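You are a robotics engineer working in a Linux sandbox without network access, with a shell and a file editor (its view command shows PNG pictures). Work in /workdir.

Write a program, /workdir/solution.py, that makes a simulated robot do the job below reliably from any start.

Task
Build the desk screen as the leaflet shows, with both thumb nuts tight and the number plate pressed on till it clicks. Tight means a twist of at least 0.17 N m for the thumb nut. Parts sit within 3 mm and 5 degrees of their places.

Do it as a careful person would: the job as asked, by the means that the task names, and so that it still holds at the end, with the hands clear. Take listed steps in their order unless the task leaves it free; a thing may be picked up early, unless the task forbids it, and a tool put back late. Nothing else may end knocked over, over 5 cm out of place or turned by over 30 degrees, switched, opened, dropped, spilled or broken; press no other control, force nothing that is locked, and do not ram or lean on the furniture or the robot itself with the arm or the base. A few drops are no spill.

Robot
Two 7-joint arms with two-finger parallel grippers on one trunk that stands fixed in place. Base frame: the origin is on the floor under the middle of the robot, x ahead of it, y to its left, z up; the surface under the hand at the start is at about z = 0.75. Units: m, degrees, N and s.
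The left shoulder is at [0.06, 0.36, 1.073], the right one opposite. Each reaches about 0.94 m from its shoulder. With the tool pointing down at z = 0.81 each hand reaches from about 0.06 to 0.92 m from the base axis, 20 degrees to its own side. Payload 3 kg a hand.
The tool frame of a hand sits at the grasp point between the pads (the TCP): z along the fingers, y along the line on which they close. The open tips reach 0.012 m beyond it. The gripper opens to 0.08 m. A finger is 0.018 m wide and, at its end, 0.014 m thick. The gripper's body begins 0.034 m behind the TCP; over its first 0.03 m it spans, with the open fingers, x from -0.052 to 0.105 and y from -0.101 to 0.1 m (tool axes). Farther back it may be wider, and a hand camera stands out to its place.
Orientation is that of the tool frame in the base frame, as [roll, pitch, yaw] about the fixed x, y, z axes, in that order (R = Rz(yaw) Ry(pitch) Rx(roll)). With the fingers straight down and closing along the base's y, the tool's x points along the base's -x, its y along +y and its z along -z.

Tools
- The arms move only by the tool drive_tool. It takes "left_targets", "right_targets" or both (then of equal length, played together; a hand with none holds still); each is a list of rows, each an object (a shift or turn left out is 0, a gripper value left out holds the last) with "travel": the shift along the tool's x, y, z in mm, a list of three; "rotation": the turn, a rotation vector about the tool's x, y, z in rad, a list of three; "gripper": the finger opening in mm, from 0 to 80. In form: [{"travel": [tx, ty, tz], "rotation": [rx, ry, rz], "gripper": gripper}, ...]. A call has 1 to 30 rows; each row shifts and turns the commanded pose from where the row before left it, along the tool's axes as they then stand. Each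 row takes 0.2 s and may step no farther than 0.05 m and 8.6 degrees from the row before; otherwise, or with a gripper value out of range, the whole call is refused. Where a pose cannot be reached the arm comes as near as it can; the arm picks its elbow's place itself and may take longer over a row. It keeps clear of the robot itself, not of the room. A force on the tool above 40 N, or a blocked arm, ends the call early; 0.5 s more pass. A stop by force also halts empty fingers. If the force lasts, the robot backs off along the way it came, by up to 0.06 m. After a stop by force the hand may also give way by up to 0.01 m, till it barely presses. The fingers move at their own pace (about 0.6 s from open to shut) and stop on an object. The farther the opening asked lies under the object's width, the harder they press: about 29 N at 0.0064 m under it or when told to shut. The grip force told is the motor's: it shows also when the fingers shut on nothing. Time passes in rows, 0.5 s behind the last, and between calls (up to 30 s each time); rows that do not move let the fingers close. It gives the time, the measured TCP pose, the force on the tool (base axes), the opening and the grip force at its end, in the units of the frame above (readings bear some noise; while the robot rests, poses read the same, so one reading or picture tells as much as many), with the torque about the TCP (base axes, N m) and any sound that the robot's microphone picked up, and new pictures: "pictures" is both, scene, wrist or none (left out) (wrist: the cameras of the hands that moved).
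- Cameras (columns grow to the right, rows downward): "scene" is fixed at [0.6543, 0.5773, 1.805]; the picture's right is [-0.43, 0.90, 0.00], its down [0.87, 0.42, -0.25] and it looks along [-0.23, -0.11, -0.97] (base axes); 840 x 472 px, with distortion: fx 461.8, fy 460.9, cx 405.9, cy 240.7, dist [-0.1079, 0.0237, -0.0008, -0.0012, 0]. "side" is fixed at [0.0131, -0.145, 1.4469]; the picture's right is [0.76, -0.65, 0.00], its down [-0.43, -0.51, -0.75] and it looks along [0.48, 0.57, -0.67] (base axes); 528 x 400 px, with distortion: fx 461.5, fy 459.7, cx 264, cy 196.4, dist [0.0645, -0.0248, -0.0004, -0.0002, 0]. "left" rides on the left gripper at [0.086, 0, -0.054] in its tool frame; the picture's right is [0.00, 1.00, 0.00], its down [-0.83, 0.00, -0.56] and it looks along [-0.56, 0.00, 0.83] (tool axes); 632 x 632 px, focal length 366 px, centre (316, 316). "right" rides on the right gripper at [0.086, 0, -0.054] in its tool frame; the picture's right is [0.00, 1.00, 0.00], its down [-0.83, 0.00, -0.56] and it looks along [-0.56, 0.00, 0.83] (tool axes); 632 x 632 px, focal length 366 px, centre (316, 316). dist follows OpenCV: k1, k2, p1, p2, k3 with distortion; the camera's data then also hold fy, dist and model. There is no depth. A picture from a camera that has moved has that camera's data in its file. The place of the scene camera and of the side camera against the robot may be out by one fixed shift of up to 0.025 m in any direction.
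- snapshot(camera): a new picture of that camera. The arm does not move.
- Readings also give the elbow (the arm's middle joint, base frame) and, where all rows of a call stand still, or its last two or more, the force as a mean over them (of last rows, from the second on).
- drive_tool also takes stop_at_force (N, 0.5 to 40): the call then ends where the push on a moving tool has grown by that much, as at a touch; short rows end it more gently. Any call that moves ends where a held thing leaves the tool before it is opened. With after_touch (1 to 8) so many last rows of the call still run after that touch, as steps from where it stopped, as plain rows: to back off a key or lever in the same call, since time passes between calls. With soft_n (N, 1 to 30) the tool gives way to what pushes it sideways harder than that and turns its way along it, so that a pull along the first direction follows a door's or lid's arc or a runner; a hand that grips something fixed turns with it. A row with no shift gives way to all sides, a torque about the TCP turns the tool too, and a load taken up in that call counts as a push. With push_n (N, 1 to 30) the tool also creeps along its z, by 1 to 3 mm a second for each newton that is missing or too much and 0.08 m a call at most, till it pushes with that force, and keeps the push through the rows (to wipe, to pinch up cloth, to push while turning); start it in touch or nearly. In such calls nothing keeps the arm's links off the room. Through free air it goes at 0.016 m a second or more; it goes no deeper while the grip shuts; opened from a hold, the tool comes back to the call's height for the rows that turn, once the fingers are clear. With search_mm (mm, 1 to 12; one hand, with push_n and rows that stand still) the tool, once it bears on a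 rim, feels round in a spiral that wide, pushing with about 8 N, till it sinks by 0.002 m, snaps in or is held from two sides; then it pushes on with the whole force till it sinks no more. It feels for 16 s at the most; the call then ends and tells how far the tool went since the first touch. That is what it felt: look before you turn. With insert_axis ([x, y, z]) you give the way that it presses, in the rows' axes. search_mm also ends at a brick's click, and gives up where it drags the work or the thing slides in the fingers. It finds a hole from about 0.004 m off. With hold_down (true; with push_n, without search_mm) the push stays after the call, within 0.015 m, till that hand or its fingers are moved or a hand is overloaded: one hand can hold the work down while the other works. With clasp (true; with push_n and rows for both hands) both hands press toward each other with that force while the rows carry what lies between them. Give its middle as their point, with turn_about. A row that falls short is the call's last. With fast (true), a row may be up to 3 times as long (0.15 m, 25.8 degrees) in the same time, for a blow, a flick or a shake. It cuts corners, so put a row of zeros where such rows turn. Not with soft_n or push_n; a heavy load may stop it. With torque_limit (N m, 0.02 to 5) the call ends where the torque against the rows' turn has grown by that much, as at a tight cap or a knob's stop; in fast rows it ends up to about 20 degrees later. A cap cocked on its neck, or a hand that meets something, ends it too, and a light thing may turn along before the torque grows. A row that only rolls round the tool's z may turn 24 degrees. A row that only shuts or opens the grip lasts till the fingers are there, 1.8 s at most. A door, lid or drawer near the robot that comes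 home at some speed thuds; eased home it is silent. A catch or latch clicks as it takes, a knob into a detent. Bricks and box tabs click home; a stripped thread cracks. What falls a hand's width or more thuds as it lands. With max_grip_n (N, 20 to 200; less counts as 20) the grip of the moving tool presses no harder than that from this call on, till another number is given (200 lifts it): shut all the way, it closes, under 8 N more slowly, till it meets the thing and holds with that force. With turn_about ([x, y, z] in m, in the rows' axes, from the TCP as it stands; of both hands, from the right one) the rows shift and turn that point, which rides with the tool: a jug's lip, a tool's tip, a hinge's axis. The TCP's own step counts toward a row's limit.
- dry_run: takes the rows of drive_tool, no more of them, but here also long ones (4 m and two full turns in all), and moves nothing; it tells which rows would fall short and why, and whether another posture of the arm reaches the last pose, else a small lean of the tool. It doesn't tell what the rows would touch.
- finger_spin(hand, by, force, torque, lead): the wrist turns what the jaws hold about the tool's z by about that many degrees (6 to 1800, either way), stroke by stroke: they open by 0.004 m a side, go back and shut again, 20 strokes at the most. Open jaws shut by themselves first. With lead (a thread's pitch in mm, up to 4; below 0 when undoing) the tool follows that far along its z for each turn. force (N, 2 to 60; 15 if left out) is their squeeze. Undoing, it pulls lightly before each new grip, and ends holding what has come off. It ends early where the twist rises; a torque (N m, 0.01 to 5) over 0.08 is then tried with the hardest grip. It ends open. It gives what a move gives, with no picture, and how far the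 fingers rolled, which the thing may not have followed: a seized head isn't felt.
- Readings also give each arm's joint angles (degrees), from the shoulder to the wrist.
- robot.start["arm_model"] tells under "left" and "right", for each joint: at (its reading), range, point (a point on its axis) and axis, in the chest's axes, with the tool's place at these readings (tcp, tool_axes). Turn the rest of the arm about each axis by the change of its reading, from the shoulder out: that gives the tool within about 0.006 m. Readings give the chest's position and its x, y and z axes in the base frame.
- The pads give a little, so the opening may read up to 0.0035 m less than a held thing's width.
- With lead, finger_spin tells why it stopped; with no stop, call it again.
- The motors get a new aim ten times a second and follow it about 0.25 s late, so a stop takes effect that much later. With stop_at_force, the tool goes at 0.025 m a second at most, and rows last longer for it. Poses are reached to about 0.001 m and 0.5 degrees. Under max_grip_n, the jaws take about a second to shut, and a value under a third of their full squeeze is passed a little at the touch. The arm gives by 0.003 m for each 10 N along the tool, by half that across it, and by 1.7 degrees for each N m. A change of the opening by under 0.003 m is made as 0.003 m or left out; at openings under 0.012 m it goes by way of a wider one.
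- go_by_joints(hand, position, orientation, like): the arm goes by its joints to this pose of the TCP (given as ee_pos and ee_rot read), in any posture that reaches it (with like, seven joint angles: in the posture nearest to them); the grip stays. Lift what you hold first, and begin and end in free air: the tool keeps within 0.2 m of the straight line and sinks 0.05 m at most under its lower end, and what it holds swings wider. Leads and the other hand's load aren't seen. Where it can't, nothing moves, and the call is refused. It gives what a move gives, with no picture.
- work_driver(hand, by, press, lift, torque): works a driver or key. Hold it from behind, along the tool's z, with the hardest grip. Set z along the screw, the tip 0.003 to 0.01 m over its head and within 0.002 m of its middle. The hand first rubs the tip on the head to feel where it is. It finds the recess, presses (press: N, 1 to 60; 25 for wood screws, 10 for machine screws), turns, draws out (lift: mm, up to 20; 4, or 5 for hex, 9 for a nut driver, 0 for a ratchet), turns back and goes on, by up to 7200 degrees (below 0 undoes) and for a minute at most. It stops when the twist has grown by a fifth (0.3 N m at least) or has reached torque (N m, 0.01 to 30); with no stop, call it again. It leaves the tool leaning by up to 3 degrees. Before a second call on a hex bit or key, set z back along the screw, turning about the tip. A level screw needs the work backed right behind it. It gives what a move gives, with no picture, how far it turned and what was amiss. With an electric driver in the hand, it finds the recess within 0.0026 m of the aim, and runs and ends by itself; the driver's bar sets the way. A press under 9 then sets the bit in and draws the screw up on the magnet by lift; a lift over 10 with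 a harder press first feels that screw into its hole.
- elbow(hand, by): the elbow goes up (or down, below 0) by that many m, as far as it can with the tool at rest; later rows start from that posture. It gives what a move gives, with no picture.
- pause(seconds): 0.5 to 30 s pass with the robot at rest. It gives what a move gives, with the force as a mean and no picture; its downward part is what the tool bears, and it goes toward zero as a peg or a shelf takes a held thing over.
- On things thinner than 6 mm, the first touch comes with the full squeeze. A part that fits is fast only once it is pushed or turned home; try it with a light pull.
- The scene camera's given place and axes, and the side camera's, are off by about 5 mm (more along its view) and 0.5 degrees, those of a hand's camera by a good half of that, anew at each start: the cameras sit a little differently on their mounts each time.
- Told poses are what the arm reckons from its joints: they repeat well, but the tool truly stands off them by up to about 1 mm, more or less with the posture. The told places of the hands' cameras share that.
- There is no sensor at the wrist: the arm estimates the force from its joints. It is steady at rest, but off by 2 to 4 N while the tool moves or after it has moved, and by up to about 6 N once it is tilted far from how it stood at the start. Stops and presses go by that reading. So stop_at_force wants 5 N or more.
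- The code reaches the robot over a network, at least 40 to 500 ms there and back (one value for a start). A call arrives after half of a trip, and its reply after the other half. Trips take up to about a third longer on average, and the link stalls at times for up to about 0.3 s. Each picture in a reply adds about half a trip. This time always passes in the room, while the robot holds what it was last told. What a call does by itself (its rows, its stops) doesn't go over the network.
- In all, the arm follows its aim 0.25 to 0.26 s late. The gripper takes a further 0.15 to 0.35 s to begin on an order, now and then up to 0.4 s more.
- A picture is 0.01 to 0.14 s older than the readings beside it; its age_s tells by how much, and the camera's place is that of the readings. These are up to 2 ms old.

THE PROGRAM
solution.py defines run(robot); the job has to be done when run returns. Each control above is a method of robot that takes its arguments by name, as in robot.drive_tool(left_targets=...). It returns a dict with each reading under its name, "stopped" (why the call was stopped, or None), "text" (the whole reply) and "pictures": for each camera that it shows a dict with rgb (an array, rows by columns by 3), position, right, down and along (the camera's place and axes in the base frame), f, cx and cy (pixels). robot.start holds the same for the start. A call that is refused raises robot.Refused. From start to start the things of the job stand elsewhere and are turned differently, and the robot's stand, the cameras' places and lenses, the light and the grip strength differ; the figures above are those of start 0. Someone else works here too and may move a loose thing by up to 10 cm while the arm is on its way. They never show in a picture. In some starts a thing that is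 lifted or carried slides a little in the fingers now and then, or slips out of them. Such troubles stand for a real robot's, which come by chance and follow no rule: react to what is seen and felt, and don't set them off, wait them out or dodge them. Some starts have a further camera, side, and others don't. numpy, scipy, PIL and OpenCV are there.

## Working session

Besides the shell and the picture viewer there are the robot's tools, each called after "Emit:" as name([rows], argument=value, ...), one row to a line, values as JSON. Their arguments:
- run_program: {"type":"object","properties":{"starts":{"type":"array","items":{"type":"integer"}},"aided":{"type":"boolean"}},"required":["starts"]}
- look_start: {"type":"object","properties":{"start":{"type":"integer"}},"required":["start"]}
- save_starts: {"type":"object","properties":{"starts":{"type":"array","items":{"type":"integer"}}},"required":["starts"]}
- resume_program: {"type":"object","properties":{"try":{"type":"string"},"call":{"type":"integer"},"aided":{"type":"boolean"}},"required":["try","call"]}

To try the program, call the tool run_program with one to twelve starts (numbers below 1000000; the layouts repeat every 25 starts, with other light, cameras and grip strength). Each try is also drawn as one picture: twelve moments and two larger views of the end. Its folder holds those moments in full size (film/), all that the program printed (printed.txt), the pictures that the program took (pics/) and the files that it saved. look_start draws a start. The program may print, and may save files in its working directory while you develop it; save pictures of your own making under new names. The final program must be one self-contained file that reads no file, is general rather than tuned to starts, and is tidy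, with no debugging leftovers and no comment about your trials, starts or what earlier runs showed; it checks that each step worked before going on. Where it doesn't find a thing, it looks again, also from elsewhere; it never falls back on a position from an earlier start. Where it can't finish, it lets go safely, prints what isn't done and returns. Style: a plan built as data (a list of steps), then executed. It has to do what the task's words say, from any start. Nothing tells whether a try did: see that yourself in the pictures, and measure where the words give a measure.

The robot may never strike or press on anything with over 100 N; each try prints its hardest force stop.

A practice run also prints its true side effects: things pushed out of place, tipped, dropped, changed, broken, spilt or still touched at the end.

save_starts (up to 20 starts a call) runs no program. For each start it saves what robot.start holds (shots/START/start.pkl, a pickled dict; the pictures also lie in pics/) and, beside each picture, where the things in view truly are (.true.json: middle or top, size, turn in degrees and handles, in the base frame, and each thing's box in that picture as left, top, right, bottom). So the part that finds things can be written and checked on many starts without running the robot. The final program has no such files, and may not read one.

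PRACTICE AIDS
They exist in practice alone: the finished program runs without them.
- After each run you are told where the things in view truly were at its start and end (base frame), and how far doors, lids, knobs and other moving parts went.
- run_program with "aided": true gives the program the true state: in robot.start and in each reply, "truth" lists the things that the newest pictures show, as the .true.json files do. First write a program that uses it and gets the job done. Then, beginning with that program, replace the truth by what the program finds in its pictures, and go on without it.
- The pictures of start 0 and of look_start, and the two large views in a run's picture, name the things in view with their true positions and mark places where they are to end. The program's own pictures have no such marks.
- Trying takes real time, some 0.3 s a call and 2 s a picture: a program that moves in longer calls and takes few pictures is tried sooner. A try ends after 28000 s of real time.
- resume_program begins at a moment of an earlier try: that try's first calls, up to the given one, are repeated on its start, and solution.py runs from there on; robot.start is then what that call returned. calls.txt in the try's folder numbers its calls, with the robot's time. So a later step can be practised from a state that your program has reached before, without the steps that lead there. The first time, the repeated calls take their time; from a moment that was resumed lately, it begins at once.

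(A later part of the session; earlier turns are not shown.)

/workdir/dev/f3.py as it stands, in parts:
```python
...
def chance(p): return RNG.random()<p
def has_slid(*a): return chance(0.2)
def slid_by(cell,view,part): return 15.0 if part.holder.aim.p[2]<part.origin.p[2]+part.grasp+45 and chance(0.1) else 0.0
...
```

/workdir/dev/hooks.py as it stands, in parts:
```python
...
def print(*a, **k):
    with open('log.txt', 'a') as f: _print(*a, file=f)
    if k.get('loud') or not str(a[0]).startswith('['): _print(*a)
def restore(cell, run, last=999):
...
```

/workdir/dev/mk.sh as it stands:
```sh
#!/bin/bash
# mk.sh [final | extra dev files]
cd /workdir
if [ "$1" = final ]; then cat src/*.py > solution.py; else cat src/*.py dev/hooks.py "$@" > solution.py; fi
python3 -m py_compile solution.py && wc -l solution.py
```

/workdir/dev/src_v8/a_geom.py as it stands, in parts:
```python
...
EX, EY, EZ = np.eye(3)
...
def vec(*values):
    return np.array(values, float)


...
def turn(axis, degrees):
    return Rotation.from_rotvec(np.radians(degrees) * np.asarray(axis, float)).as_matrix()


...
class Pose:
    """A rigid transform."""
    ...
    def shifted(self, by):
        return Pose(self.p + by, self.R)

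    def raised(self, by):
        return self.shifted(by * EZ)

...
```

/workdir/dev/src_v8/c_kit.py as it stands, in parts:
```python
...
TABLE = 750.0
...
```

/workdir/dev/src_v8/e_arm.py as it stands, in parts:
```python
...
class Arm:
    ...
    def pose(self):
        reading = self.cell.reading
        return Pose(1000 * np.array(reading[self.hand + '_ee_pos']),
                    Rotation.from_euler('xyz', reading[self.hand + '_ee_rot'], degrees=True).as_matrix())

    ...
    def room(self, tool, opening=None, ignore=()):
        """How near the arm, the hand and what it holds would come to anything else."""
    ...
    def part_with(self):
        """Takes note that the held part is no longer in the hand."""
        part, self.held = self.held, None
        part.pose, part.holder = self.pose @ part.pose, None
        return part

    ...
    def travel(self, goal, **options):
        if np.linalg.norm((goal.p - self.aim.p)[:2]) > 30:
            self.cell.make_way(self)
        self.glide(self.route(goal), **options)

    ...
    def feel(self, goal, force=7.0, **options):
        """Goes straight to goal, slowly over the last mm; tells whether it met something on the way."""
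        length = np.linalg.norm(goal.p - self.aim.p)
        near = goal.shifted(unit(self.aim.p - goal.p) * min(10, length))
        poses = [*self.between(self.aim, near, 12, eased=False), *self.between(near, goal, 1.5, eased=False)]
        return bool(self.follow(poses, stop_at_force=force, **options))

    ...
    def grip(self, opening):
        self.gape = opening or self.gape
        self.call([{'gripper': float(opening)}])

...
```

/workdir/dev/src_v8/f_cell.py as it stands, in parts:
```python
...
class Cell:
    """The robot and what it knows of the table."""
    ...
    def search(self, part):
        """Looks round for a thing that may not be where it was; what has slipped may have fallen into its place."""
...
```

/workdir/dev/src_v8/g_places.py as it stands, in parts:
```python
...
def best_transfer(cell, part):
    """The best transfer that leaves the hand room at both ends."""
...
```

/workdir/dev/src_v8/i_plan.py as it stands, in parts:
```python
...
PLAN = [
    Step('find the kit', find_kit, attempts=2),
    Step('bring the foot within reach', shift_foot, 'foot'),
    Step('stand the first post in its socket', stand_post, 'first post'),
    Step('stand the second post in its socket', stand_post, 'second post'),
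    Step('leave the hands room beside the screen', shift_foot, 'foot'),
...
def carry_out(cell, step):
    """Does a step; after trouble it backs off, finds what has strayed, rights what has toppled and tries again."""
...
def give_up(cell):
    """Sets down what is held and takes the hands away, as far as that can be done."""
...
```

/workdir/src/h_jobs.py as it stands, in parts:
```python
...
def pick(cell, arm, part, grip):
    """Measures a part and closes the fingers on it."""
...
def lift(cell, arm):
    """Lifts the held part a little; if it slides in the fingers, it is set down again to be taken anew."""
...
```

```bash
cd /workdir && sed -n 22,52p runs/045_start10/log.txt | grep -v "HELD" | cut -c1-150; cat > dev/x7.py <<'E'


_tf = transfers
def transfers(cell, part, places, foot=None):
    r = _tf(cell, part, places, foot)
    return [w for w in r if w.arm.hand == 'right'] if part.toppled else r


def run(robot):
    cell = Cell(robot); restore(cell, '043_start310', 42)
    cell.parts['joining rail'].fitted = True
    pane = cell.parts['frosted pane']
    way = best_transfer(cell, pane); arm = way.arm
    pick(cell, arm, pane, way.grip); lift(cell, arm)
    spots = [Pose((470, 200, TABLE + 6), turn(EZ, 14) @ turn(EX, -14) @ turn(EZ, f)) for f in (0, 180)]
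    tool = max((s @ pane.pose.inv for s in spots), key=arm.ease)
    arm.travel(tool.raised(200)); print('room', arm.room(tool.raised(12), 30, [arm.other]))
    tool = tool.shifted(vec(0, 25, 0)); print('room', arm.room(tool.raised(12), 30, [arm.other]))
    arm.travel(tool.raised(200)); arm.feel(tool)
    arm.part_with(); arm.grip(30); arm.feel(arm.aim.raised(200))
    pane.pose, pane.strayed = pane.upright, True
    for index, step in list(enumerate(PLAN))[7:8]:
        if not carry_out(cell, step):
            give_up(cell); print('Not done', step.what); return
    print('done')
E
dev/mk.sh dev/x7.py
```

```text
[ 176.0 #3] TRANSFER number plate left 45 place [  0.   0. 218.] grip [ 0.   0.  13.5] 0
[ 176.0 #3] calibrated left [-3.43  0.23  0.23 -0.2   0.19  0.24]
[ 214.5 #6] locate number plate  [4] q0.65 moved [-1.45  0.16  0.29  0.15  0.02  0.04] [ 501.41 -180.49  771.81] y0.13 t0.29
[ 219.9 #7] before square [38 28 17 80 -8 74 56]
[ 221.5 #8] SQUARED left 57 [51 27  0 80  0 73 51] [ -0.79  -0.35 289.69]
[ 227.6 #9] locate number plate  [5] q0.90 moved [ 1.75  0.09 -0.86 -0.18 -0.21  0.05] [ 503.16 -180.39  770.95] y0.19 t0.30
[ 232.7 #11] settle [-0.09  0.15 -0.01]
[ 235.8 #12] feel False miss [ 0.11 -0.05  0.19  0.12 -0.03  0.07] F [ 0.5 -0.5  1.3] T [0.07, 0.19, 0.02] q [50 48  1 89 -1 43 52]
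[ 237.8 #13] grip 0 46.199999999999996 35.6 [ 0.5 -0.5  1.5]
[ 240.8 #14] truth number plate [ 503. -177.  802.] 0.0 95
[ 240.8 #14] feel False miss [ 0.11 -0.15  0.29  0.12 -0.03  0.07] F [ 0.8 -0.4  0.4] T [-0.18, 0.19, 0.08] q [50 46  1 90 -1 45 52]
[ 240.8 #14] slid_by number plate 0.9
[ 242.8 #15] truth number plate [ 503. -176.  821.] 0.0 95
[ 249.9 #16] truth number plate [ 497.  -85. 1172.] -37.0 95
[ 255.8 #17] truth number plate [ 469.  141. 1176.] -128.0 93
[ 270.0 #20] feel False miss [ 1.09  0.34 -0.58 -0.01 -0.01  0.14] F [ 1.7  2.3 -1. ] T [-0.1, -0.14, 0.01] q [ 20 -10  30 123  11  26  -8]
[ 272.0 #21] grip 0 47.6 35.9 [ 1.7  3.8 -0.6]
[ 273.5 #22] grip 66 66.10000000000001 0.0 [-1.9  0.1 -0.3]
[ 277.4 #23] truth number plate [ 465.  142. 1174.] -128.0 50
[ 277.4 #23] twist (np.float64(90.0), 6) {} None -38.7 [  9 -11  41 122  16  27  78]
[ 281.3 #25] grip 0 4.8999999999999995 35.6 [-0.9 -0.2 -0.1]
[ 282.6 #26] grip 62 61.9 0.0 [ 1.3 -0.8 -3.4]
stood up number plate
[ 308.8 #31] truth number plate [ 505. -149. 1066.] 179.0 0
2016 solution.py
```

Emit:
resume_program(try="043_start310", call=103, aided=true)

```text
start 310: the program ran to its end; ended at 626 s after 66 calls; force stops 0; side effects: none; picture: runs/046_start310/film.png
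truly, at the start (base frame, m): screen foot middle [0.478, 0.067, 0.769], turned 24.0 degrees; grooved post middle [0.621, -0.15, 0.862], turned -91.0 degrees; grooved post middle [0.701, -0.151, 0.862], turned -1.0 degrees; pin board middle [0.438, 0.452, 0.804], turned 6.0 degrees; joining rail middle [0.448, 0.348, 0.782], turned 6.0 degrees; frosted pane middle [0.443, 0.397, 0.787], turned 6.0 degrees; top rail middle [0.59, -0.25, 0.777], turned -1.0 degrees; thumb nut middle [0.57, -0.202, 0.779], turned -91.0 degrees; thumb nut middle [0.66, -0.204, 0.78], turned -91.0 degrees; number plate middle [0.506, -0.149, 0.792], turned -1.0 degrees; fittings board middle [0.59, -0.195, 0.761], turned -91.0 degrees; screen leaflet middle [0.775, 0.38, 0.883], turned -90.0 degrees; panel stand middle [0.443, 0.402, 0.761], turned -84.0 degrees
truly, at the end (base frame, m): screen foot middle [0.478, 0.067, 0.769], turned 24.0 degrees; grooved post middle [0.615, 0.128, 0.87], turned -156.0 degrees; grooved post middle [0.34, 0.007, 0.869], turned 24.0 degrees; pin board middle [0.477, 0.067, 0.838], turned 24.0 degrees; joining rail middle [0.478, 0.067, 0.893], turned 24.0 degrees; frosted pane middle [0.479, 0.068, 0.927], turned 24.0 degrees; top rail middle [0.59, -0.25, 0.777], turned -1.0 degrees; thumb nut middle [0.57, -0.202, 0.779], turned -91.0 degrees; thumb nut middle [0.66, -0.204, 0.78], turned -91.0 degrees; number plate middle [0.506, -0.149, 0.792], turned -1.0 degrees; fittings board middle [0.59, -0.195, 0.761], turned -91.0 degrees; panel stand middle [0.443, 0.402, 0.761], turned -84.0 degrees
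room 17.286330407980927
room 17.286330407980927
While trying to slide the frosted pane into the joining rail: the frosted pane is not where it was
stood up frosted pane
done
```

```bash
cd /workdir && sed -i 's/def has_slid/def sits_badly/' dev/f3.py; dev/mk.sh
```

```text
1991 solution.py
```

Emit:
run_program(starts=[323,324,5331,7734,12037,20040,31343,44446,57203,68809,79115,90520])

```text
start 323: the program ran to its end; ended at 1067 s after 232 calls; force stops 0; side effects: none; picture: runs/047_start323/film.png
truly, at the start (base frame, m): screen foot middle [0.507, -0.009, 0.769], turned 6.0 degrees; grooved post middle [0.635, -0.182, 0.862], turned -80.0 degrees; grooved post middle [0.714, -0.167, 0.862], turned 10.0 degrees; pin board middle [0.498, 0.448, 0.804], turned 11.0 degrees; joining rail middle [0.518, 0.345, 0.782], turned 11.0 degrees; frosted pane middle [0.508, 0.394, 0.787], turned 11.0 degrees; top rail middle [0.623, -0.285, 0.777], turned 10.0 degrees; thumb nut middle [0.595, -0.243, 0.779], turned -80.0 degrees; thumb nut middle [0.684, -0.227, 0.78], turned -80.0 degrees; number plate middle [0.522, -0.202, 0.792], turned 10.0 degrees; fittings board middle [0.614, -0.231, 0.761], turned -80.0 degrees; panel stand middle [0.507, 0.398, 0.761], turned -79.0 degrees; screen leaflet middle [0.812, 0.327, 0.883], turned -88.0 degrees; light switch rocker middle [0.935, -0.25, 1.193], turned to 7.0 degrees (shut -7.0, open 7.0)
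truly, at the end (base frame, m): screen foot middle [0.507, -0.009, 0.769], turned 6.0 degrees; grooved post middle [0.657, 0.008, 0.869], turned -175.0 degrees; grooved post middle [0.358, -0.026, 0.869], turned 6.0 degrees; pin board middle [0.508, -0.009, 0.838], turned 6.0 degrees; joining rail middle [0.507, -0.009, 0.893], turned 6.0 degrees; frosted pane middle [0.507, -0.009, 0.927], turned 6.0 degrees; top rail middle [0.507, -0.009, 0.963], turned 7.0 degrees; thumb nut middle [0.66, 0.008, 0.975], turned -179.0 degrees; thumb nut middle [0.354, -0.026, 0.975], turned 127.0 degrees; number plate middle [0.507, -0.009, 0.988], turned 6.0 degrees; panel stand middle [0.507, 0.398, 0.761], turned -79.0 degrees
truly, parts that move: light switch rocker turns from -7 (shut) to 7 (open) degrees: 7 at the start, 7 to 7 on the way, 7 at the end
The desk screen is built.

start 324: the program ran to its end; ended at 1098 s after 257 calls; force stops 0; side effects: none; picture: runs/047_start324/film.png
truly, at the start (base frame, m): screen foot middle [0.721, 0.033, 0.769], turned 160.0 degrees; grooved post middle [0.649, -0.144, 0.862], turned -82.0 degrees; grooved post middle [0.728, -0.133, 0.862], turned 8.0 degrees; pin board middle [0.586, 0.449, 0.804], turned -4.0 degrees; joining rail middle [0.579, 0.344, 0.782], turned -4.0 degrees; frosted pane middle [0.582, 0.394, 0.787], turned -4.0 degrees; top rail middle [0.633, -0.247, 0.777], turned 8.0 degrees; thumb nut middle [0.607, -0.203, 0.779], turned -82.0 degrees; thumb nut middle [0.696, -0.191, 0.78], turned -82.0 degrees; number plate middle [0.535, -0.16, 0.792], turned 8.0 degrees; fittings board middle [0.626, -0.192, 0.761], turned -82.0 degrees; panel stand middle [0.583, 0.399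, 0.761], turned -94.0 degrees; light switch rocker middle [0.985, -0.2, 1.193], turned to 7.0 degrees (shut -7.0, open 7.0)
truly, at the end (base frame, m): screen foot middle [0.6, 0.064, 0.769], turned 148.0 degrees; grooved post middle [0.727, -0.015, 0.87], turned 147.0 degrees; grooved post middle [0.472, 0.143, 0.87], turned -33.0 degrees; pin board middle [0.6, 0.064, 0.838], turned -32.0 degrees; joining rail middle [0.6, 0.064, 0.893], turned -32.0 degrees; frosted pane middle [0.6, 0.064, 0.927], turned -32.0 degrees; top rail middle [0.6, 0.064, 0.963], turned -32.0 degrees; thumb nut middle [0.731, -0.018, 0.975], turned 159.0 degrees; thumb nut middle [0.469, 0.145, 0.975], turned 109.0 degrees; number plate middle [0.6, 0.064, 0.988], turned -32.0 degrees
truly, parts that move: light switch rocker turns from -7 (shut) to 7 (open) degrees: 7 at the start, 7 to 7 on the way, 7 at the end
The desk screen is built.

start 5331: the program ran to its end; ended at 996 s after 231 calls; force stops 0; side effects: none; picture: runs/047_start5331/film.png
truly, at the start (base frame, m): screen foot middle [0.554, 0.376, 0.769], turned -168.0 degrees; grooved post middle [0.529, 0.179, 0.862], turned -101.0 degrees; grooved post middle [0.607, 0.163, 0.862], turned -11.0 degrees; pin board middle [0.445, 0.729, 0.804], turned -1.0 degrees; joining rail middle [0.443, 0.624, 0.782], turned -1.0 degrees; frosted pane middle [0.444, 0.674, 0.787], turned -1.0 degrees; top rail middle [0.479, 0.087, 0.777], turned -11.0 degrees; thumb nut middle [0.469, 0.137, 0.779], turned -101.0 degrees; thumb nut middle [0.557, 0.119, 0.78], turned -101.0 degrees; number plate middle [0.416, 0.201, 0.792], turned -11.0 degrees; fittings board middle [0.49, 0.141, 0.761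], turned -101.0 degrees; panel stand middle [0.444, 0.679, 0.761], turned -91.0 degrees
truly, at the end (base frame, m): screen foot middle [0.425, 0.368, 0.769], turned -165.0 degrees; grooved post middle [0.274, 0.326, 0.874], turned 15.0 degrees; grooved post middle [0.57, 0.413, 0.896], turned -162.0 degrees; pin board middle [0.427, 0.372, 0.838], turned 17.0 degrees; joining rail middle [0.426, 0.37, 0.893], turned 16.0 degrees; frosted pane middle [0.418, 0.367, 0.927], turned 16.0 degrees; top rail middle [0.413, 0.364, 0.978], turned 16.0 degrees; thumb nut middle [0.56, 0.405, 1.007], turned 4.0 degrees; thumb nut middle [0.264, 0.322, 0.979], turned -10.0 degrees; number plate middle [0.416, 0.201, 0.792], turned -11.0 degrees; panel stand middle [0.444, 0.679, 0.761], turned -91.0 degrees
While trying to screw the second thumb nut tight: the second post is not where it was
While trying to screw the second thumb nut tight: the second thumb nut slipped out of the fingers
While trying to screw the second thumb nut tight: the second thumb nut is not to be seen
While trying to screw the second thumb nut tight: the second thumb nut is not to be seen
While trying to screw the second thumb nut tight: the second thumb nut is not to be seen
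While trying to screw the second thumb nut tight: the second thumb nut is not to be seen
Not done: screw the second thumb nut tight; press the number plate on till it clicks

start 7734: the program ran to its end; ended at 1212 s after 273 calls; force stops 0; side effects: none; picture: runs/047_start7734/film.png
truly, at the start (base frame, m): screen foot middle [0.747, -0.042, 0.769], turned -32.0 degrees; grooved post middle [0.597, -0.111, 0.862], turned -140.0 degrees; grooved post middle [0.648, -0.172, 0.862], turned -50.0 degrees; pin board middle [0.879, 0.25, 0.804], turned -25.0 degrees; joining rail middle [0.834, 0.156, 0.782], turned -25.0 degrees; frosted pane middle [0.856, 0.201, 0.787], turned -25.0 degrees; top rail middle [0.501, -0.152, 0.777], turned -50.0 degrees; thumb nut middle [0.524, -0.106, 0.779], turned -140.0 degrees; thumb nut middle [0.582, -0.175, 0.78], turned -140.0 degrees; number plate middle [0.523, -0.023, 0.792], turned -50.0 degrees; fittings board middle [0.543, -0.117, 0.761], turned -140.0 degrees; panel stand middle [0.858, 0.205, 0.761], turned -115.0 degrees
truly, at the end (base frame, m): screen foot middle [0.704, -0.041, 0.769], turned -49.0 degrees; grooved post middle [0.802, -0.154, 0.87], turned 130.0 degrees; grooved post middle [0.606, 0.073, 0.87], turned -50.0 degrees; pin board middle [0.704, -0.041, 0.838], turned -49.0 degrees; joining rail middle [0.704, -0.04, 0.893], turned -49.0 degrees; frosted pane middle [0.704, -0.041, 0.927], turned -49.0 degrees; top rail middle [0.705, -0.041, 0.963], turned -49.0 degrees; thumb nut middle [0.804, -0.157, 0.975], turned -76.0 degrees; thumb nut middle [0.603, 0.076, 0.975], turned -51.0 degrees; number plate middle [0.705, -0.041, 0.988], turned -49.0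 degrees
truly, parts that move: light switch rocker turns from -7 (shut) to 7 (open) degrees: 7 at the start, 7 to 7 on the way, 7 at the end
The desk screen is built.

start 12037: the program ran to its end; ended at 1090 s after 236 calls; force stops 0; side effects: none; picture: runs/047_start12037/film.png
truly, at the start (base frame, m): screen foot middle [0.527, 0.071, 0.769], turned 134.0 degrees; grooved post middle [0.588, -0.196, 0.862], turned -80.0 degrees; grooved post middle [0.667, -0.182, 0.862], turned 10.0 degrees; pin board middle [0.534, 0.417, 0.804], turned -16.0 degrees; joining rail middle [0.504, 0.317, 0.782], turned -16.0 degrees; frosted pane middle [0.518, 0.365, 0.787], turned -16.0 degrees; top rail middle [0.576, -0.299, 0.777], turned 10.0 degrees; thumb nut middle [0.548, -0.256, 0.779], turned -80.0 degrees; thumb nut middle [0.637, -0.241, 0.78], turned -80.0 degrees; number plate middle [0.475, -0.215, 0.792], turned 10.0 degrees; fittings board middle [0.566, -0.245, 0.761], turned -80.0 degrees; panel stand middle [0.52, 0.369, 0.761], turned -106.0 degrees; screen leaflet middle [0.825, 0.33, 0.883], turned -90.0 degrees
truly, at the end (base frame, m): screen foot middle [0.527, 0.071, 0.769], turned 134.0 degrees; grooved post middle [0.422, 0.178, 0.869], turned -46.0 degrees; grooved post middle [0.632, -0.037, 0.869], turned 133.0 degrees; pin board middle [0.527, 0.071, 0.838], turned -46.0 degrees; joining rail middle [0.527, 0.071, 0.893], turned -46.0 degrees; frosted pane middle [0.527, 0.071, 0.927], turned -46.0 degrees; top rail middle [0.528, 0.07, 0.963], turned -46.0 degrees; thumb nut middle [0.635, -0.039, 0.975], turned 174.0 degrees; thumb nut middle [0.419, 0.181, 0.975], turned 92.0 degrees; number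 plate middle [0.528, 0.07, 0.988], turned -46.0 degrees; panel stand middle [0.52, 0.369, 0.761], turned -106.0 degrees
truly, parts that move: light switch rocker turns from -7 (shut) to 7 (open) degrees: 7 at the start, 7 to 7 on the way, 7 at the end
The desk screen is built.

start 20040: the program ran to its end; ended at 1191 s after 262 calls; force stops 0; side effects: none; picture: runs/047_start20040/film.png
truly, at the start (base frame, m): screen foot middle [0.61, 0.066, 0.769], turned 122.0 degrees; grooved post middle [0.69, -0.215, 0.862], turned -103.0 degrees; grooved post middle [0.769, -0.232, 0.862], turned -13.0 degrees; pin board middle [0.619, 0.423, 0.804], turned 6.0 degrees; joining rail middle [0.63, 0.318, 0.782], turned 6.0 degrees; frosted pane middle [0.624, 0.368, 0.787], turned 6.0 degrees; top rail middle [0.639, -0.306, 0.777], turned -13.0 degrees; thumb nut middle [0.63, -0.255, 0.779], turned -103.0 degrees; thumb nut middle [0.718, -0.275, 0.78], turned -103.0 degrees; number plate middle [0.578, -0.19, 0.792], turned -13.0 degrees; fittings board middle [0.651, -0.252, 0.761], turned -103.0 degrees; panel stand middle [0.624, 0.373, 0.761], turned -84.0 degrees
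truly, at the end (base frame, m): screen foot middle [0.61, 0.065, 0.769], turned 122.0 degrees; grooved post middle [0.53, 0.192, 0.869], turned -59.0 degrees; grooved post middle [0.69, -0.061, 0.869], turned 121.0 degrees; pin board middle [0.61, 0.065, 0.838], turned -58.0 degrees; joining rail middle [0.61, 0.065, 0.893], turned 122.0 degrees; frosted pane middle [0.61, 0.066, 0.927], turned -58.0 degrees; top rail middle [0.61, 0.067, 0.963], turned 122.0 degrees; thumb nut middle [0.692, -0.065, 0.975], turned 144.0 degrees; thumb nut middle [0.528, 0.196, 0.975], turned 96.0 degrees; number plate middle [0.61, 0.067, 0.988], turned -58.0 degrees
truly, parts that move: light switch rocker turns from -7 (shut) to 7 (open) degrees: 7 at the start, 7 to 7 on the way, 7 at the end
While trying to lay the top rail over the studs: the top rail slipped out of the fingers
The desk screen is built.

start 31343: the program ran to its end; ended at 1171 s after 270 calls; force stops 0; side effects: none; picture: runs/047_start31343/film.png
truly, at the start (base frame, m): screen foot middle [0.528, -0.06, 0.769], turned -3.0 degrees; grooved post middle [0.54, -0.166, 0.862], turned -89.0 degrees; grooved post middle [0.62, -0.165, 0.862], turned 1.0 degrees; pin board middle [0.516, 0.437, 0.804], turned 17.0 degrees; joining rail middle [0.547, 0.337, 0.782], turned 17.0 degrees; frosted pane middle [0.533, 0.384, 0.787], turned 17.0 degrees; top rail middle [0.511, -0.267, 0.777], turned 1.0 degrees; thumb nut middle [0.491, -0.22, 0.779], turned -89.0 degrees; thumb nut middle [0.581, -0.219, 0.78], turned -89.0 degrees; number plate middle [0.425, -0.168, 0.792], turned 1.0 degrees; fittings board middle [0.51, -0.212, 0.761], turned -89.0 degrees; screen leaflet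 middle [0.825, 0.33, 0.883], turned -90.0 degrees; light switch rocker middle [0.935, -0.25, 1.193], turned to 7.0 degrees (shut -7.0, open 7.0); panel stand middle [0.531, 0.389, 0.761], turned -73.0 degrees
truly, at the end (base frame, m): screen foot middle [0.527, -0.028, 0.769], turned -3.0 degrees; grooved post middle [0.677, -0.035, 0.87], turned 177.0 degrees; grooved post middle [0.377, -0.022, 0.87], turned -3.0 degrees; pin board middle [0.526, -0.028, 0.838], turned -2.0 degrees; joining rail middle [0.527, -0.028, 0.893], turned -2.0 degrees; frosted pane middle [0.527, -0.028, 0.927], turned -2.0 degrees; top rail middle [0.527, -0.028, 0.963], turned -3.0 degrees; thumb nut middle [0.681, -0.035, 0.975], turned 86.0 degrees; thumb nut middle [0.373, -0.022, 0.975], turned 125.0 degrees; number plate middle [0.527, -0.028, 0.988], turned -3.0 degrees; panel stand middle [0.531, 0.389, 0.761], turned -73.0 degrees
truly, parts that move: light switch rocker turns from -7 (shut) to 7 (open) degrees: 7 at the start, 7 to 7 on the way, 7 at the end
The desk screen is built.

start 44446: the program ran to its end; ended at 1123 s after 256 calls; force stops 0; side effects: none; picture: runs/047_start44446/film.png
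truly, at the start (base frame, m): screen foot middle [0.526, 0.354, 0.769], turned 173.0 degrees; grooved post middle [0.602, 0.142, 0.862], turned -112.0 degrees; grooved post middle [0.676, 0.112, 0.862], turned -22.0 degrees; pin board middle [0.498, 0.804, 0.804], turned -23.0 degrees; joining rail middle [0.457, 0.707, 0.782], turned -23.0 degrees; frosted pane middle [0.477, 0.754, 0.787], turned -23.0 degrees; top rail middle [0.536, 0.061, 0.777], turned -22.0 degrees; thumb nut middle [0.535, 0.112, 0.779], turned -112.0 degrees; thumb nut middle [0.618, 0.078, 0.78], turned -112.0 degrees; number plate middle [0.495, 0.186, 0.792], turned -22.0 degrees; fittings board middle [0.557, 0.112, 0.761], turned -112.0 degrees; light switch rocker middle [0.885, 0.1, 1.193], turned to 7.0 degrees (shut -7.0, open 7.0)
truly, at the end (base frame, m): screen foot middle [0.526, 0.354, 0.769], turned 173.0 degrees; grooved post middle [0.674, 0.336, 0.87], turned 172.0 degrees; grooved post middle [0.377, 0.372, 0.87], turned -8.0 degrees; pin board middle [0.526, 0.354, 0.838], turned -7.0 degrees; joining rail middle [0.526, 0.354, 0.893], turned -7.0 degrees; frosted pane middle [0.526, 0.354, 0.927], turned -7.0 degrees; top rail middle [0.526, 0.354, 0.963], turned -7.0 degrees; thumb nut middle [0.678, 0.336, 0.975], turned 74.0 degrees; thumb nut middle [0.373, 0.373, 0.975], turned -4.0 degrees; number plate middle [0.526, 0.354, 0.988], turned -7.0 degrees; panel stand middle [0.479, 0.758, 0.761], turned -113.0 degrees
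truly, parts that move: light switch rocker turns from -7 (shut) to 7 (open) degrees: 7 at the start, 7 to 7 on the way, 7 at the end
While trying to stand the first post in its socket: the first post slipped out of the fingers
While trying to slide the pin board into the grooves: the pin board slid in the fingers
While trying to slide the frosted pane into the joining rail: the frosted pane is not to be seen in its place
The desk screen is built.

start 57203: the program ran to its end; ended at 1199 s after 261 calls; force stops 0; side effects: none; picture: runs/047_start57203/film.png
truly, at the start (base frame, m): screen foot middle [0.452, 0.082, 0.769], turned 107.0 degrees; grooved post middle [0.637, -0.226, 0.862], turned -98.0 degrees; grooved post middle [0.716, -0.237, 0.862], turned -8.0 degrees; pin board middle [0.521, 0.463, 0.804], turned 17.0 degrees; joining rail middle [0.551, 0.362, 0.782], turned 17.0 degrees; frosted pane middle [0.536, 0.41, 0.787], turned 17.0 degrees; top rail middle [0.593, -0.32, 0.777], turned -8.0 degrees; thumb nut middle [0.58, -0.271, 0.779], turned -98.0 degrees; thumb nut middle [0.669, -0.284, 0.78], turned -98.0 degrees; number plate middle [0.523, -0.209, 0.792], turned -8.0 degrees; fittings board middle [0.601, -0.266, 0.761], turned -98.0 degrees; light switch rocker middle [0.935, -0.25, 1.193], turned to 7.0 degrees (shut -7.0, open 7.0); screen leaflet middle [0.825, 0.33, 0.883], turned -90.0 degrees; panel stand middle [0.535, 0.415, 0.761], turned -73.0 degrees
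truly, at the end (base frame, m): screen foot middle [0.451, 0.082, 0.769], turned 119.0 degrees; grooved post middle [0.377, 0.212, 0.87], turned -62.0 degrees; grooved post middle [0.524, -0.049, 0.87], turned 118.0 degrees; pin board middle [0.451, 0.082, 0.838], turned -61.0 degrees; joining rail middle [0.451, 0.082, 0.893], turned -61.0 degrees; frosted pane middle [0.451, 0.081, 0.927], turned -61.0 degrees; top rail middle [0.451, 0.082, 0.963], turned 120.0 degrees; thumb nut middle [0.526, -0.052, 0.975], turned 169.0 degrees; thumb nut middle [0.376, 0.215, 0.975], turned 90.0 degrees; number plate middle [0.451, 0.082, 0.988], turned -61.0 degrees; panel stand middle [0.535, 0.414, 0.761], turned -73.0 degrees
truly, parts that move: light switch rocker turns from -7 (shut) to 7 (open) degrees: 7 at the start, 7 to 7 on the way, 7 at the end
The desk screen is built.

start 68809: the program ran to its end; ended at 1159 s after 267 calls; force stops 0; side effects: none; picture: runs/047_start68809/film.png
truly, at the start (base frame, m): screen foot middle [0.747, -0.042, 0.769], turned -32.0 degrees; grooved post middle [0.597, -0.111, 0.862], turned -140.0 degrees; grooved post middle [0.648, -0.172, 0.862], turned -50.0 degrees; pin board middle [0.879, 0.25, 0.804], turned -25.0 degrees; joining rail middle [0.834, 0.156, 0.782], turned -25.0 degrees; frosted pane middle [0.856, 0.201, 0.787], turned -25.0 degrees; top rail middle [0.501, -0.152, 0.777], turned -50.0 degrees; thumb nut middle [0.524, -0.106, 0.779], turned -140.0 degrees; thumb nut middle [0.582, -0.175, 0.78], turned -140.0 degrees; number plate middle [0.523, -0.023, 0.792], turned -50.0 degrees; light switch rocker middle [0.802, -0.449, 1.193], turned to 7.0 degrees (shut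 -7.0, open 7.0); fittings board middle [0.543, -0.117, 0.761], turned -140.0 degrees; panel stand middle [0.858, 0.205, 0.761], turned -115.0 degrees
truly, at the end (base frame, m): screen foot middle [0.699, -0.042, 0.769], turned -50.0 degrees; grooved post middle [0.796, -0.156, 0.87], turned 129.0 degrees; grooved post middle [0.601, 0.072, 0.87], turned -51.0 degrees; pin board middle [0.699, -0.042, 0.838], turned -49.0 degrees; joining rail middle [0.699, -0.042, 0.893], turned -49.0 degrees; frosted pane middle [0.699, -0.042, 0.927], turned -49.0 degrees; top rail middle [0.699, -0.042, 0.963], turned -50.0 degrees; thumb nut middle [0.799, -0.16, 0.976], turned -60.0 degrees; thumb nut middle [0.598, 0.075, 0.975], turned -44.0 degrees; number plate middle [0.699, -0.042, 0.988], turned -50.0 degrees
truly, parts that move: light switch rocker turns from -7 (shut) to 7 (open) degrees: 7 at the start, 7 to 7 on the way, 7 at the end
The desk screen is built.

start 79115: the program ran to its end; ended at 1227 s after 287 calls; force stops 0; side effects: none; picture: runs/047_start79115/film.png
truly, at the start (base frame, m): screen foot middle [0.61, 0.065, 0.769], turned 122.0 degrees; grooved post middle [0.69, -0.215, 0.862], turned -103.0 degrees; grooved post middle [0.768, -0.232, 0.862], turned -13.0 degrees; pin board middle [0.619, 0.423, 0.804], turned 6.0 degrees; joining rail middle [0.63, 0.318, 0.782], turned 6.0 degrees; frosted pane middle [0.625, 0.368, 0.787], turned 6.0 degrees; top rail middle [0.639, -0.306, 0.777], turned -13.0 degrees; thumb nut middle [0.63, -0.256, 0.779], turned -103.0 degrees; thumb nut middle [0.718, -0.275, 0.78], turned -103.0 degrees; number plate middle [0.578, -0.19, 0.792], turned -13.0 degrees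; panel stand middle [0.624, 0.373, 0.761], turned -84.0 degrees; fittings board middle [0.651, -0.252, 0.761], turned -103.0 degrees; screen leaflet middle [0.913, 0.344, 0.883], turned -90.0 degrees
truly, at the end (base frame, m): screen foot middle [0.61, 0.065, 0.769], turned 122.0 degrees; grooved post middle [0.53, 0.192, 0.869], turned -59.0 degrees; grooved post middle [0.69, -0.062, 0.869], turned 121.0 degrees; pin board middle [0.61, 0.065, 0.838], turned -58.0 degrees; joining rail middle [0.61, 0.065, 0.893], turned 122.0 degrees; frosted pane middle [0.61, 0.066, 0.927], turned -58.0 degrees; top rail middle [0.61, 0.066, 0.963], turned 122.0 degrees; thumb nut middle [0.692, -0.065, 0.975], turned 139.0 degrees; thumb nut middle [0.528, 0.196, 0.975], turned 95.0 degrees; number plate middle [0.61, 0.066, 0.988], turned -58.0 degrees
truly, parts that move: light switch rocker turns from -7 (shut) to 7 (open) degrees: 7 at the start, 7 to 7 on the way, 7 at the end
The desk screen is built.

start 90520: the program ran to its end; ended at 1201 s after 282 calls; force stops 0; side effects: none; picture: runs/047_start90520/film.png
truly, at the start (base frame, m): screen foot middle [0.601, 0.411, 0.769], turned -106.0 degrees; grooved post middle [0.617, 0.135, 0.862], turned -94.0 degrees; grooved post middle [0.697, 0.129, 0.862], turned -4.0 degrees; pin board middle [0.486, 0.768, 0.804], turned 0.0 degrees; joining rail middle [0.486, 0.663, 0.782], turned 0.0 degrees; frosted pane middle [0.486, 0.713, 0.787], turned 0.0 degrees; top rail middle [0.58, 0.037, 0.777], turned -4.0 degrees; thumb nut middle [0.563, 0.086, 0.779], turned -94.0 degrees; thumb nut middle [0.653, 0.079, 0.78], turned -94.0 degrees; number plate middle [0.502, 0.143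, 0.792], turned -4.0 degrees; fittings board middle [0.584, 0.092, 0.761], turned -94.0 degrees; panel stand middle [0.486, 0.718, 0.761], turned -90.0 degrees
truly, at the end (base frame, m): screen foot middle [0.599, 0.426, 0.769], turned -106.0 degrees; grooved post middle [0.557, 0.282, 0.869], turned 73.0 degrees; grooved post middle [0.64, 0.57, 0.869], turned -107.0 degrees; pin board middle [0.599, 0.426, 0.838], turned 74.0 degrees; joining rail middle [0.599, 0.426, 0.893], turned 74.0 degrees; frosted pane middle [0.599, 0.426, 0.927], turned 74.0 degrees; top rail middle [0.6, 0.427, 0.963], turned 74.0 degrees; thumb nut middle [0.556, 0.279, 0.975], turned 62.0 degrees; thumb nut middle [0.641, 0.574, 0.975], turned -54.0 degrees; number plate middle [0.6, 0.427, 0.988], turned 74.0 degrees; panel stand middle [0.486, 0.718, 0.761], turned -90.0 degrees
truly, parts that move: light switch rocker turns from -7 (shut) to 7 (open) degrees: 7 at the start, 7 to 7 on the way, 7 at the end
While trying to stand the second post in its socket: the second post slid in the fingers
The desk screen is built.
```

```bash
cd /workdir; awk '/STEP screw the first/,0' runs/047_start5331/log.txt | grep -v "locate.*HELD\|q0\.[0-2].*t0.00" | cut -c1-330 | head -44
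```

```text
[ 761.5 #173] STEP screw the first thumb nut tight True 0
[ 761.5 #173] TRANSFER second thumb nut left 45 place [154.  -0. 218.] grip [ 0.  0. 16.] 0
[ 771.6 #175] locate second post  [64] q0.67 moved [-0.24 -0.22 -0.47 -0.17  0.09 -2.05] [699.18 406.26 762.08] y-170.19 t0.16
[ 785.2 #177] locate second thumb nut  [65] q0.45 moved [-0.04 -1.35  0.08 -0.    0.   -0.  ] [467.91 136.22 772.16] y-11.47 t0.00
[ 785.2 #177] locate second thumb nut  [65] q0.45 moved [-0.04 -1.34  0.16 -0.    0.    0.  ] [467.91 136.23 772.16] y-11.47 t0.00
[ 785.2 #177] locate second thumb nut  [65] q0.45 moved [-0.03 -1.   -0.71 -0.   -0.    0.  ] [468.02 136.56 772.29] y-9.97 t0.00
[ 785.2 #177] locate second thumb nut  [65] q0.48 moved [ 0.33 -1.05 -0.73  0.    0.    0.  ] [468.31 136.44 772.27] y-12.97 t0.00
[ 785.2 #177] locate second thumb nut  [65] q0.44 moved [-0.01 -1.31  1.09 -0.    0.    0.  ] [467.96 136.25 772.09] y-11.47 t0.00
[ 789.1 #178] locate second thumb nut  [66] q0.77 moved [-0.03  0.03  0.15 -0.    0.   -0.  ] [468.28 136.47 772.42] y-12.97 t0.00
[ 789.1 #178] settle [ 0.09  0.16 -0.37]
[ 792.6 #179] feel False miss [ 0.69  0.36  0.13 -0.05 -0.09  0.07] F [-1.3  0.2 -0.4] T [-0.05, -0.08, 0.01] q [ 22  21   6 143  -7  17 -84]
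[ 793.9 #180] grip 0 23.900000000000002 43.1 [-1.1  0.1 -0.3]
[ 796.9 #181] feel False miss [-0.11 -0.14 -0.17 -0.   -0.    0.07] F [-0.3  0.  -0.6] T [0.02, -0.07, -0.13] q [ 21  17   7 144  -6  20 -85]
[ 796.9 #181] slid_by second thumb nut -0.3
[ 811.6 #184] sits_badly False [-0.64  0.   16.13]
[ 811.6 #184] locate second post  [68] q0.52 moved [-0.12  0.52  0.27  0.04 -0.06  1.17] [699.39 405.77 762.35] y-169.02 t0.20
[ 811.6 #184] locate second post  [68] q0.52 moved [-0.13  0.53  0.12 -0.05 -0.19  1.14] [699.39 405.76 762.35] y-169.05 t0.20
[ 811.6 #184] locate second post  [68] q0.52 moved [-0.1   0.56 -0.88 -0.05 -0.19 -0.31] [699.39 405.73 762.35] y-168.99 t0.20
[ 811.6 #184] locate second post  [68] q0.50 moved [-0.08  0.62 -0.91 -0.01 -0.22  2.45] [699.35 405.65 762.32] y-169.23 t0.22
[ 811.6 #184] locate second post  [68] q0.52 moved [-0.13  0.5   1.12 -0.05 -0.19  1.17] [699.39 405.79 762.36] y-169.01 t0.20
[ 819.4 #187] settle [ 0.34 -0.03  0.54]
[ 821.8 #188] TEXT stopped in row 8 (left hand): the force on the tool changed by as much as was asked; the commanded pose now lies on the row's line, as far along as the tool got ('l', array([703.8, 405.8, 990. ]), array([ 1. , -0.5,  0.9]))
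[ 821.8 #188] feel True miss [-0.36 -0.03  5.64  0.07  0.21 -0.11] F [ 1.  -0.5  0.9] T [0.01, 0.28, -0.05] q [  4  22  -9 102   4  57  93]
[ 826.4 #189] twist (270,) {'push_n': 4} None -171.0 [ -28   24   27  102  -13   57 -167]
[ 831.0 #190] twist (-270,) {'push_n': 2} None 99.4 [  6  22 -11 102   5  57  92]
[ 831.0 #190] thread_takes False [703.8 405.4 990.1]
[ 833.4 #191] TEXT stopped in row 6 (left hand): the force on the tool changed by as much as was asked; the commanded pose now lies on the row's line, as far along as the tool got ('l', array([701.1, 405.2, 997.8]), array([-0.9, -0.4, -3.7]))
[ 833.4 #191] feel True miss [ -3.06  -0.63 -16.56   0.08  -0.49  -0.31] F [-0.9 -0.4 -3.7] T [0.09, 0.05, -0.09] q [  6  20 -11 103   4  57  92]
[ 835.3 #192] sits_badly False [-0.64  0.   16.13]
[ 835.3 #192] locate second post  [69] q0.24 moved [-2.06  2.42 -0.    0.1   0.32 -3.75] [701.87 403.75 762.34] y-172.74 t0.14
[ 835.3 #192] locate second post  [69] q0.28 moved [-1.81  2.57  0.11  0.04  0.28 -1.14] [701.65 403.56 762.34] y-170.14 t0.29
[ 835.3 #192] locate second post  [69] q0.37 moved [-0.89 -1.38 -0.4   0.13  0.06 -2.28] [699.96 407.27 762.83] y-169.77 t0.14
[ 835.3 #192] locate second post  [69] q0.36 moved [-0.98 -1.69 -0.49  0.12  0.08  0.3 ] [700.08 407.56 762.75] y-170.19 t0.14
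[ 835.3 #192] locate second post  [69] q0.28 moved [-1.82  2.51  1.09  0.02  0.28 -1.33] [701.66 403.61 762.32] y-170.32 t0.28
[ 850.1 #198] settle [0.72 0.22 0.44]
[ 851.6 #199] TEXT stopped in row 3 (left hand): the force on the tool changed by as much as was asked; the commanded pose now lies on the row's line, as far along as the tool got ('l', array([705.8, 408.7, 996.2]), array([4.5, 0.2, 1.2]))
[ 851.6 #199] feel True miss [ 2.11  0.91 11.84 -0.08 -0.11 -0.21] F [4.5 0.2 1.2] T [0.01, 0.33, -0.1] q [  5  21 -11 101   5  58  92]
[ 854.8 #200] TEXT stopped in row 8 (left hand): the force on the tool changed by as much as was asked; the commanded pose now lies on the row's line, as far along as the tool got ('l', array([ 702.5,  407.6, 1006.2]), array([ 1.4, -0.8, -5.3]))
[ 854.8 #200] feel True miss [-1.19 -0.19 -8.16  0.23 -0.77 -0.11] F [ 1.4 -0.8 -5.3] T [0.07, 0.34, -0.17] q [  6  20 -11 102   4  58  92]
[ 856.7 #201] sits_badly False [-0.64  0.   16.13]
[ 856.7 #201] locate second post  [70] q0.30 moved [-1.17  0.38 -0.23 -0.06  0.15  0.61] [701.18 407.11 762.6 ] y-169.16 t0.22
[ 856.7 #201] locate second post  [70] q0.37 moved [-1.45  0.07  0.41  0.06  0.15 -1.81] [701.4  407.45 762.64] y-171.58 t0.16
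[ 856.7 #201] locate second post  [70] q0.32 moved [-1.36  0.34 -0.64  0.08  0.17 -2.25] [701.36 407.21 762.6 ] y-170.52 t0.19
[ 856.7 #201] locate second post  [70] q0.34 moved [-1.54  0.21 -0.57  0.06  0.21 -0.28] [701.52 407.3  762.66] y-171.54 t0.22
```

View /workdir/runs/047_start5331/film.png

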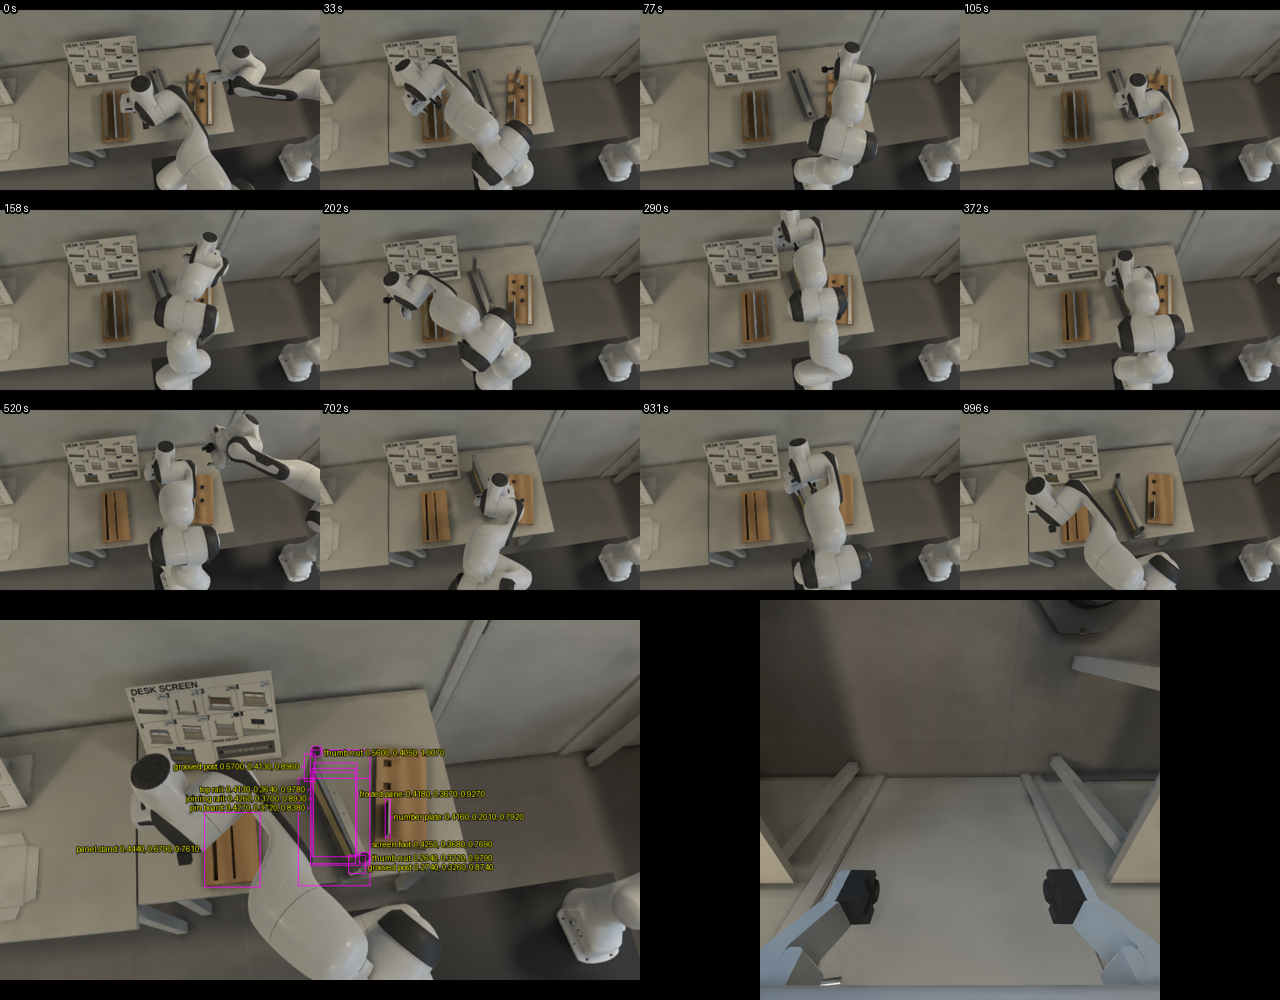

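```bash
cd /workdir && cat > /tmp/s.py <<'E'
import re,glob,numpy as np
rows=[]
for f in sorted(glob.glob('runs/0[234]*/log.txt')):
    L=open(f).read().split('\n')
    for i,l in enumerate(L):
        if 'twist (270' in l:
            j=max(k for k in range(i) if ' feel ' in L[k])
            miss=float(re.search(r'miss \[(.*?)\]',L[j]).group(1).split()[2]); F=float(re.search(r'F \[(.*?)\]',L[j]).group(1).split()[2])
            m=re.search(r"array\(\[(.*?)\]",L[j-1]) if 'TEXT' in L[j-1] else None
            if not m: continue
            z0=float(m.group(1).split(',')[2])
            t=[x for x in L[i:i+5] if 'thread_takes' in x]
            if not t: continue
            z1=float(re.search(r'\[([^\[]*)\]$',t[0]).group(1).split()[2])
            q7=int(re.search(r'\[([^\[]*)\]$',l).group(1).split()[-1])
            nxt=[x for x in L[i:i+9] if ' feel ' in x][:1]
            rolled=0
            for x in L[i:i+30]:
                if 'STEP' in x: break
                mm=re.search(r'rolled: ([0-9.]+)',x)
                if mm: rolled+=float(mm.group(1))
            rows.append((f[5:-8],miss,F,round(z0-z1,2),'True' in t[0],q7,rolled,nxt[0][14:50] if nxt and 'True' not in t[0] else ''))
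print(len(rows))
ok=np.array([r[1:4]+(r[6],) for r in rows if r[4]])
np.set_printoptions(precision=2,suppress=True)
print(np.percentile(ok,[0,2,10,50,90,98,100],axis=0))
print(np.histogram(ok[:,2],np.arange(0.05,2,0.1))[0])
for r in rows:
    if not r[4] or r[3]<0.35: print(r)
E
python3 /tmp/s.py; awk '/STEP screw the first/,0' runs/047_start5331/log.txt | grep -v "locate" | cut -c1-100,180-330 | sed -n 20,44p
```

```text
121
[[   5.31   -1.8     0.2  1851.  ]
 [   5.4    -1.06    0.34 1874.  ]
 [   5.68   -0.52    0.5  1889.  ]
 [   6.41    0.7     0.8  1901.  ]
 [   6.84    2.1     1.   1928.  ]
 [   7.38    2.5     1.29 1975.92]
 [   8.07    3.8     2.5  2028.  ]]
[ 0  1  2  3 11 17 17 18 26 15  6  0  0  2  0  0  0  0  0]
('044_start321', 5.63, -0.4, 0.2, True, -138, 1905.0, '')
('044_start322', 5.37, 0.6, 0.3, True, -185, 1887.0, '')
('044_start322', 5.43, 2.5, -0.3, False, -193, 1890.0, 'feel False miss [-1.58  0.63 -3.07 -')
('047_start5331', 6.58, 0.4, 0.3, True, -134, 1933.0, '')
('047_start5331', 5.64, 0.9, -0.1, False, -167, 0, 'feel True miss [ -3.06  -0.63 -16.56')
[ 851.6 #199] feel True miss [ 2.11  0.91 11.84 -0.08 -0.11 -0.21] F [4.5 0.2 1.2] T [0.01, 0.33, -0
[ 854.8 #200] TEXT stopped in row 8 (left hand): the force on the tool changed by as much as was ask ('l', array([ 702.5,  407.6, 1006.2]), array([ 1.4, -0.8, -5.3]))
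[ 854.8 #200] feel True miss [-1.19 -0.19 -8.16  0.23 -0.77 -0.11] F [ 1.4 -0.8 -5.3] T [0.07, 0.34,
[ 856.7 #201] sits_badly False [-0.64  0.   16.13]
[ 873.9 #208] settle [ 0.84 -0.04  0.24]
[ 875.5 #209] TEXT stopped in row 3 (left hand): the force on the tool changed by as much as was ask ('l', array([705.8, 407.4, 996. ]), array([ 3.5, -0.2, -0.8]))
[ 875.5 #209] feel True miss [ 2.03  0.34 11.64  0.03 -0.2  -0.01] F [ 3.5 -0.2 -0.8] T [0.13, 0.21,
[ 878.2 #210] feel False miss [-2.27 -0.36 -5.46  0.21 -0.67  0.09] F [ -4.2  -1.6 -13.8] T [0.26, -
[ 880.2 #211] sits_badly False [-0.64  0.   16.13]
[ 880.2 #211] TROUBLE Trouble the second post is not where it was
While trying to screw the second thumb nut tight: the second post is not where it was
[ 902.6 #214] TEXT stopped in row 13 (left hand): the held thing left the tool; the commanded pose i,  1.8]))
[ 902.6 #214] TROUBLE Trouble the second thumb nut slipped out of the fingers
While trying to screw the second thumb nut tight: the second thumb nut slipped out of the fingers
[ 904.4 #215] grip 38.0 38.0 0.0 [ 0.  -0.3  2.2]
[ 931.5 #219] weigh fittings board 77 q0.96 [488.75 141.02 749.1 ] y-11.42 t0.02
[ 936.0 #220] weigh fittings board 78 q0.95 [488.57 141.28 749.03] y-11.39 t0.03
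[ 942.1 #221] weigh fittings board 79 q0.79 [489.12 141.25 749.06] y-11.28 t0.02
[ 942.1 #221] TROUBLE Trouble the second thumb nut is not to be seen
While trying to screw the second thumb nut tight: the second thumb nut is not to be seen
[ 947.2 #222] weigh fittings board 80 q0.96 [488.37 141.3  748.86] y-11.50 t0.02
[ 951.6 #223] weigh fittings board 81 q0.92 [488.03 141.09 749.43] y-11.47 t0.02
[ 957.5 #224] weigh fittings board 82 q0.90 [489.47 140.96 749.15] y-11.37 t0.02
[ 957.5 #224] TROUBLE Trouble the second thumb nut is not to be seen
While trying to screw the second thumb nut tight: the second thumb nut is not to be seen
```

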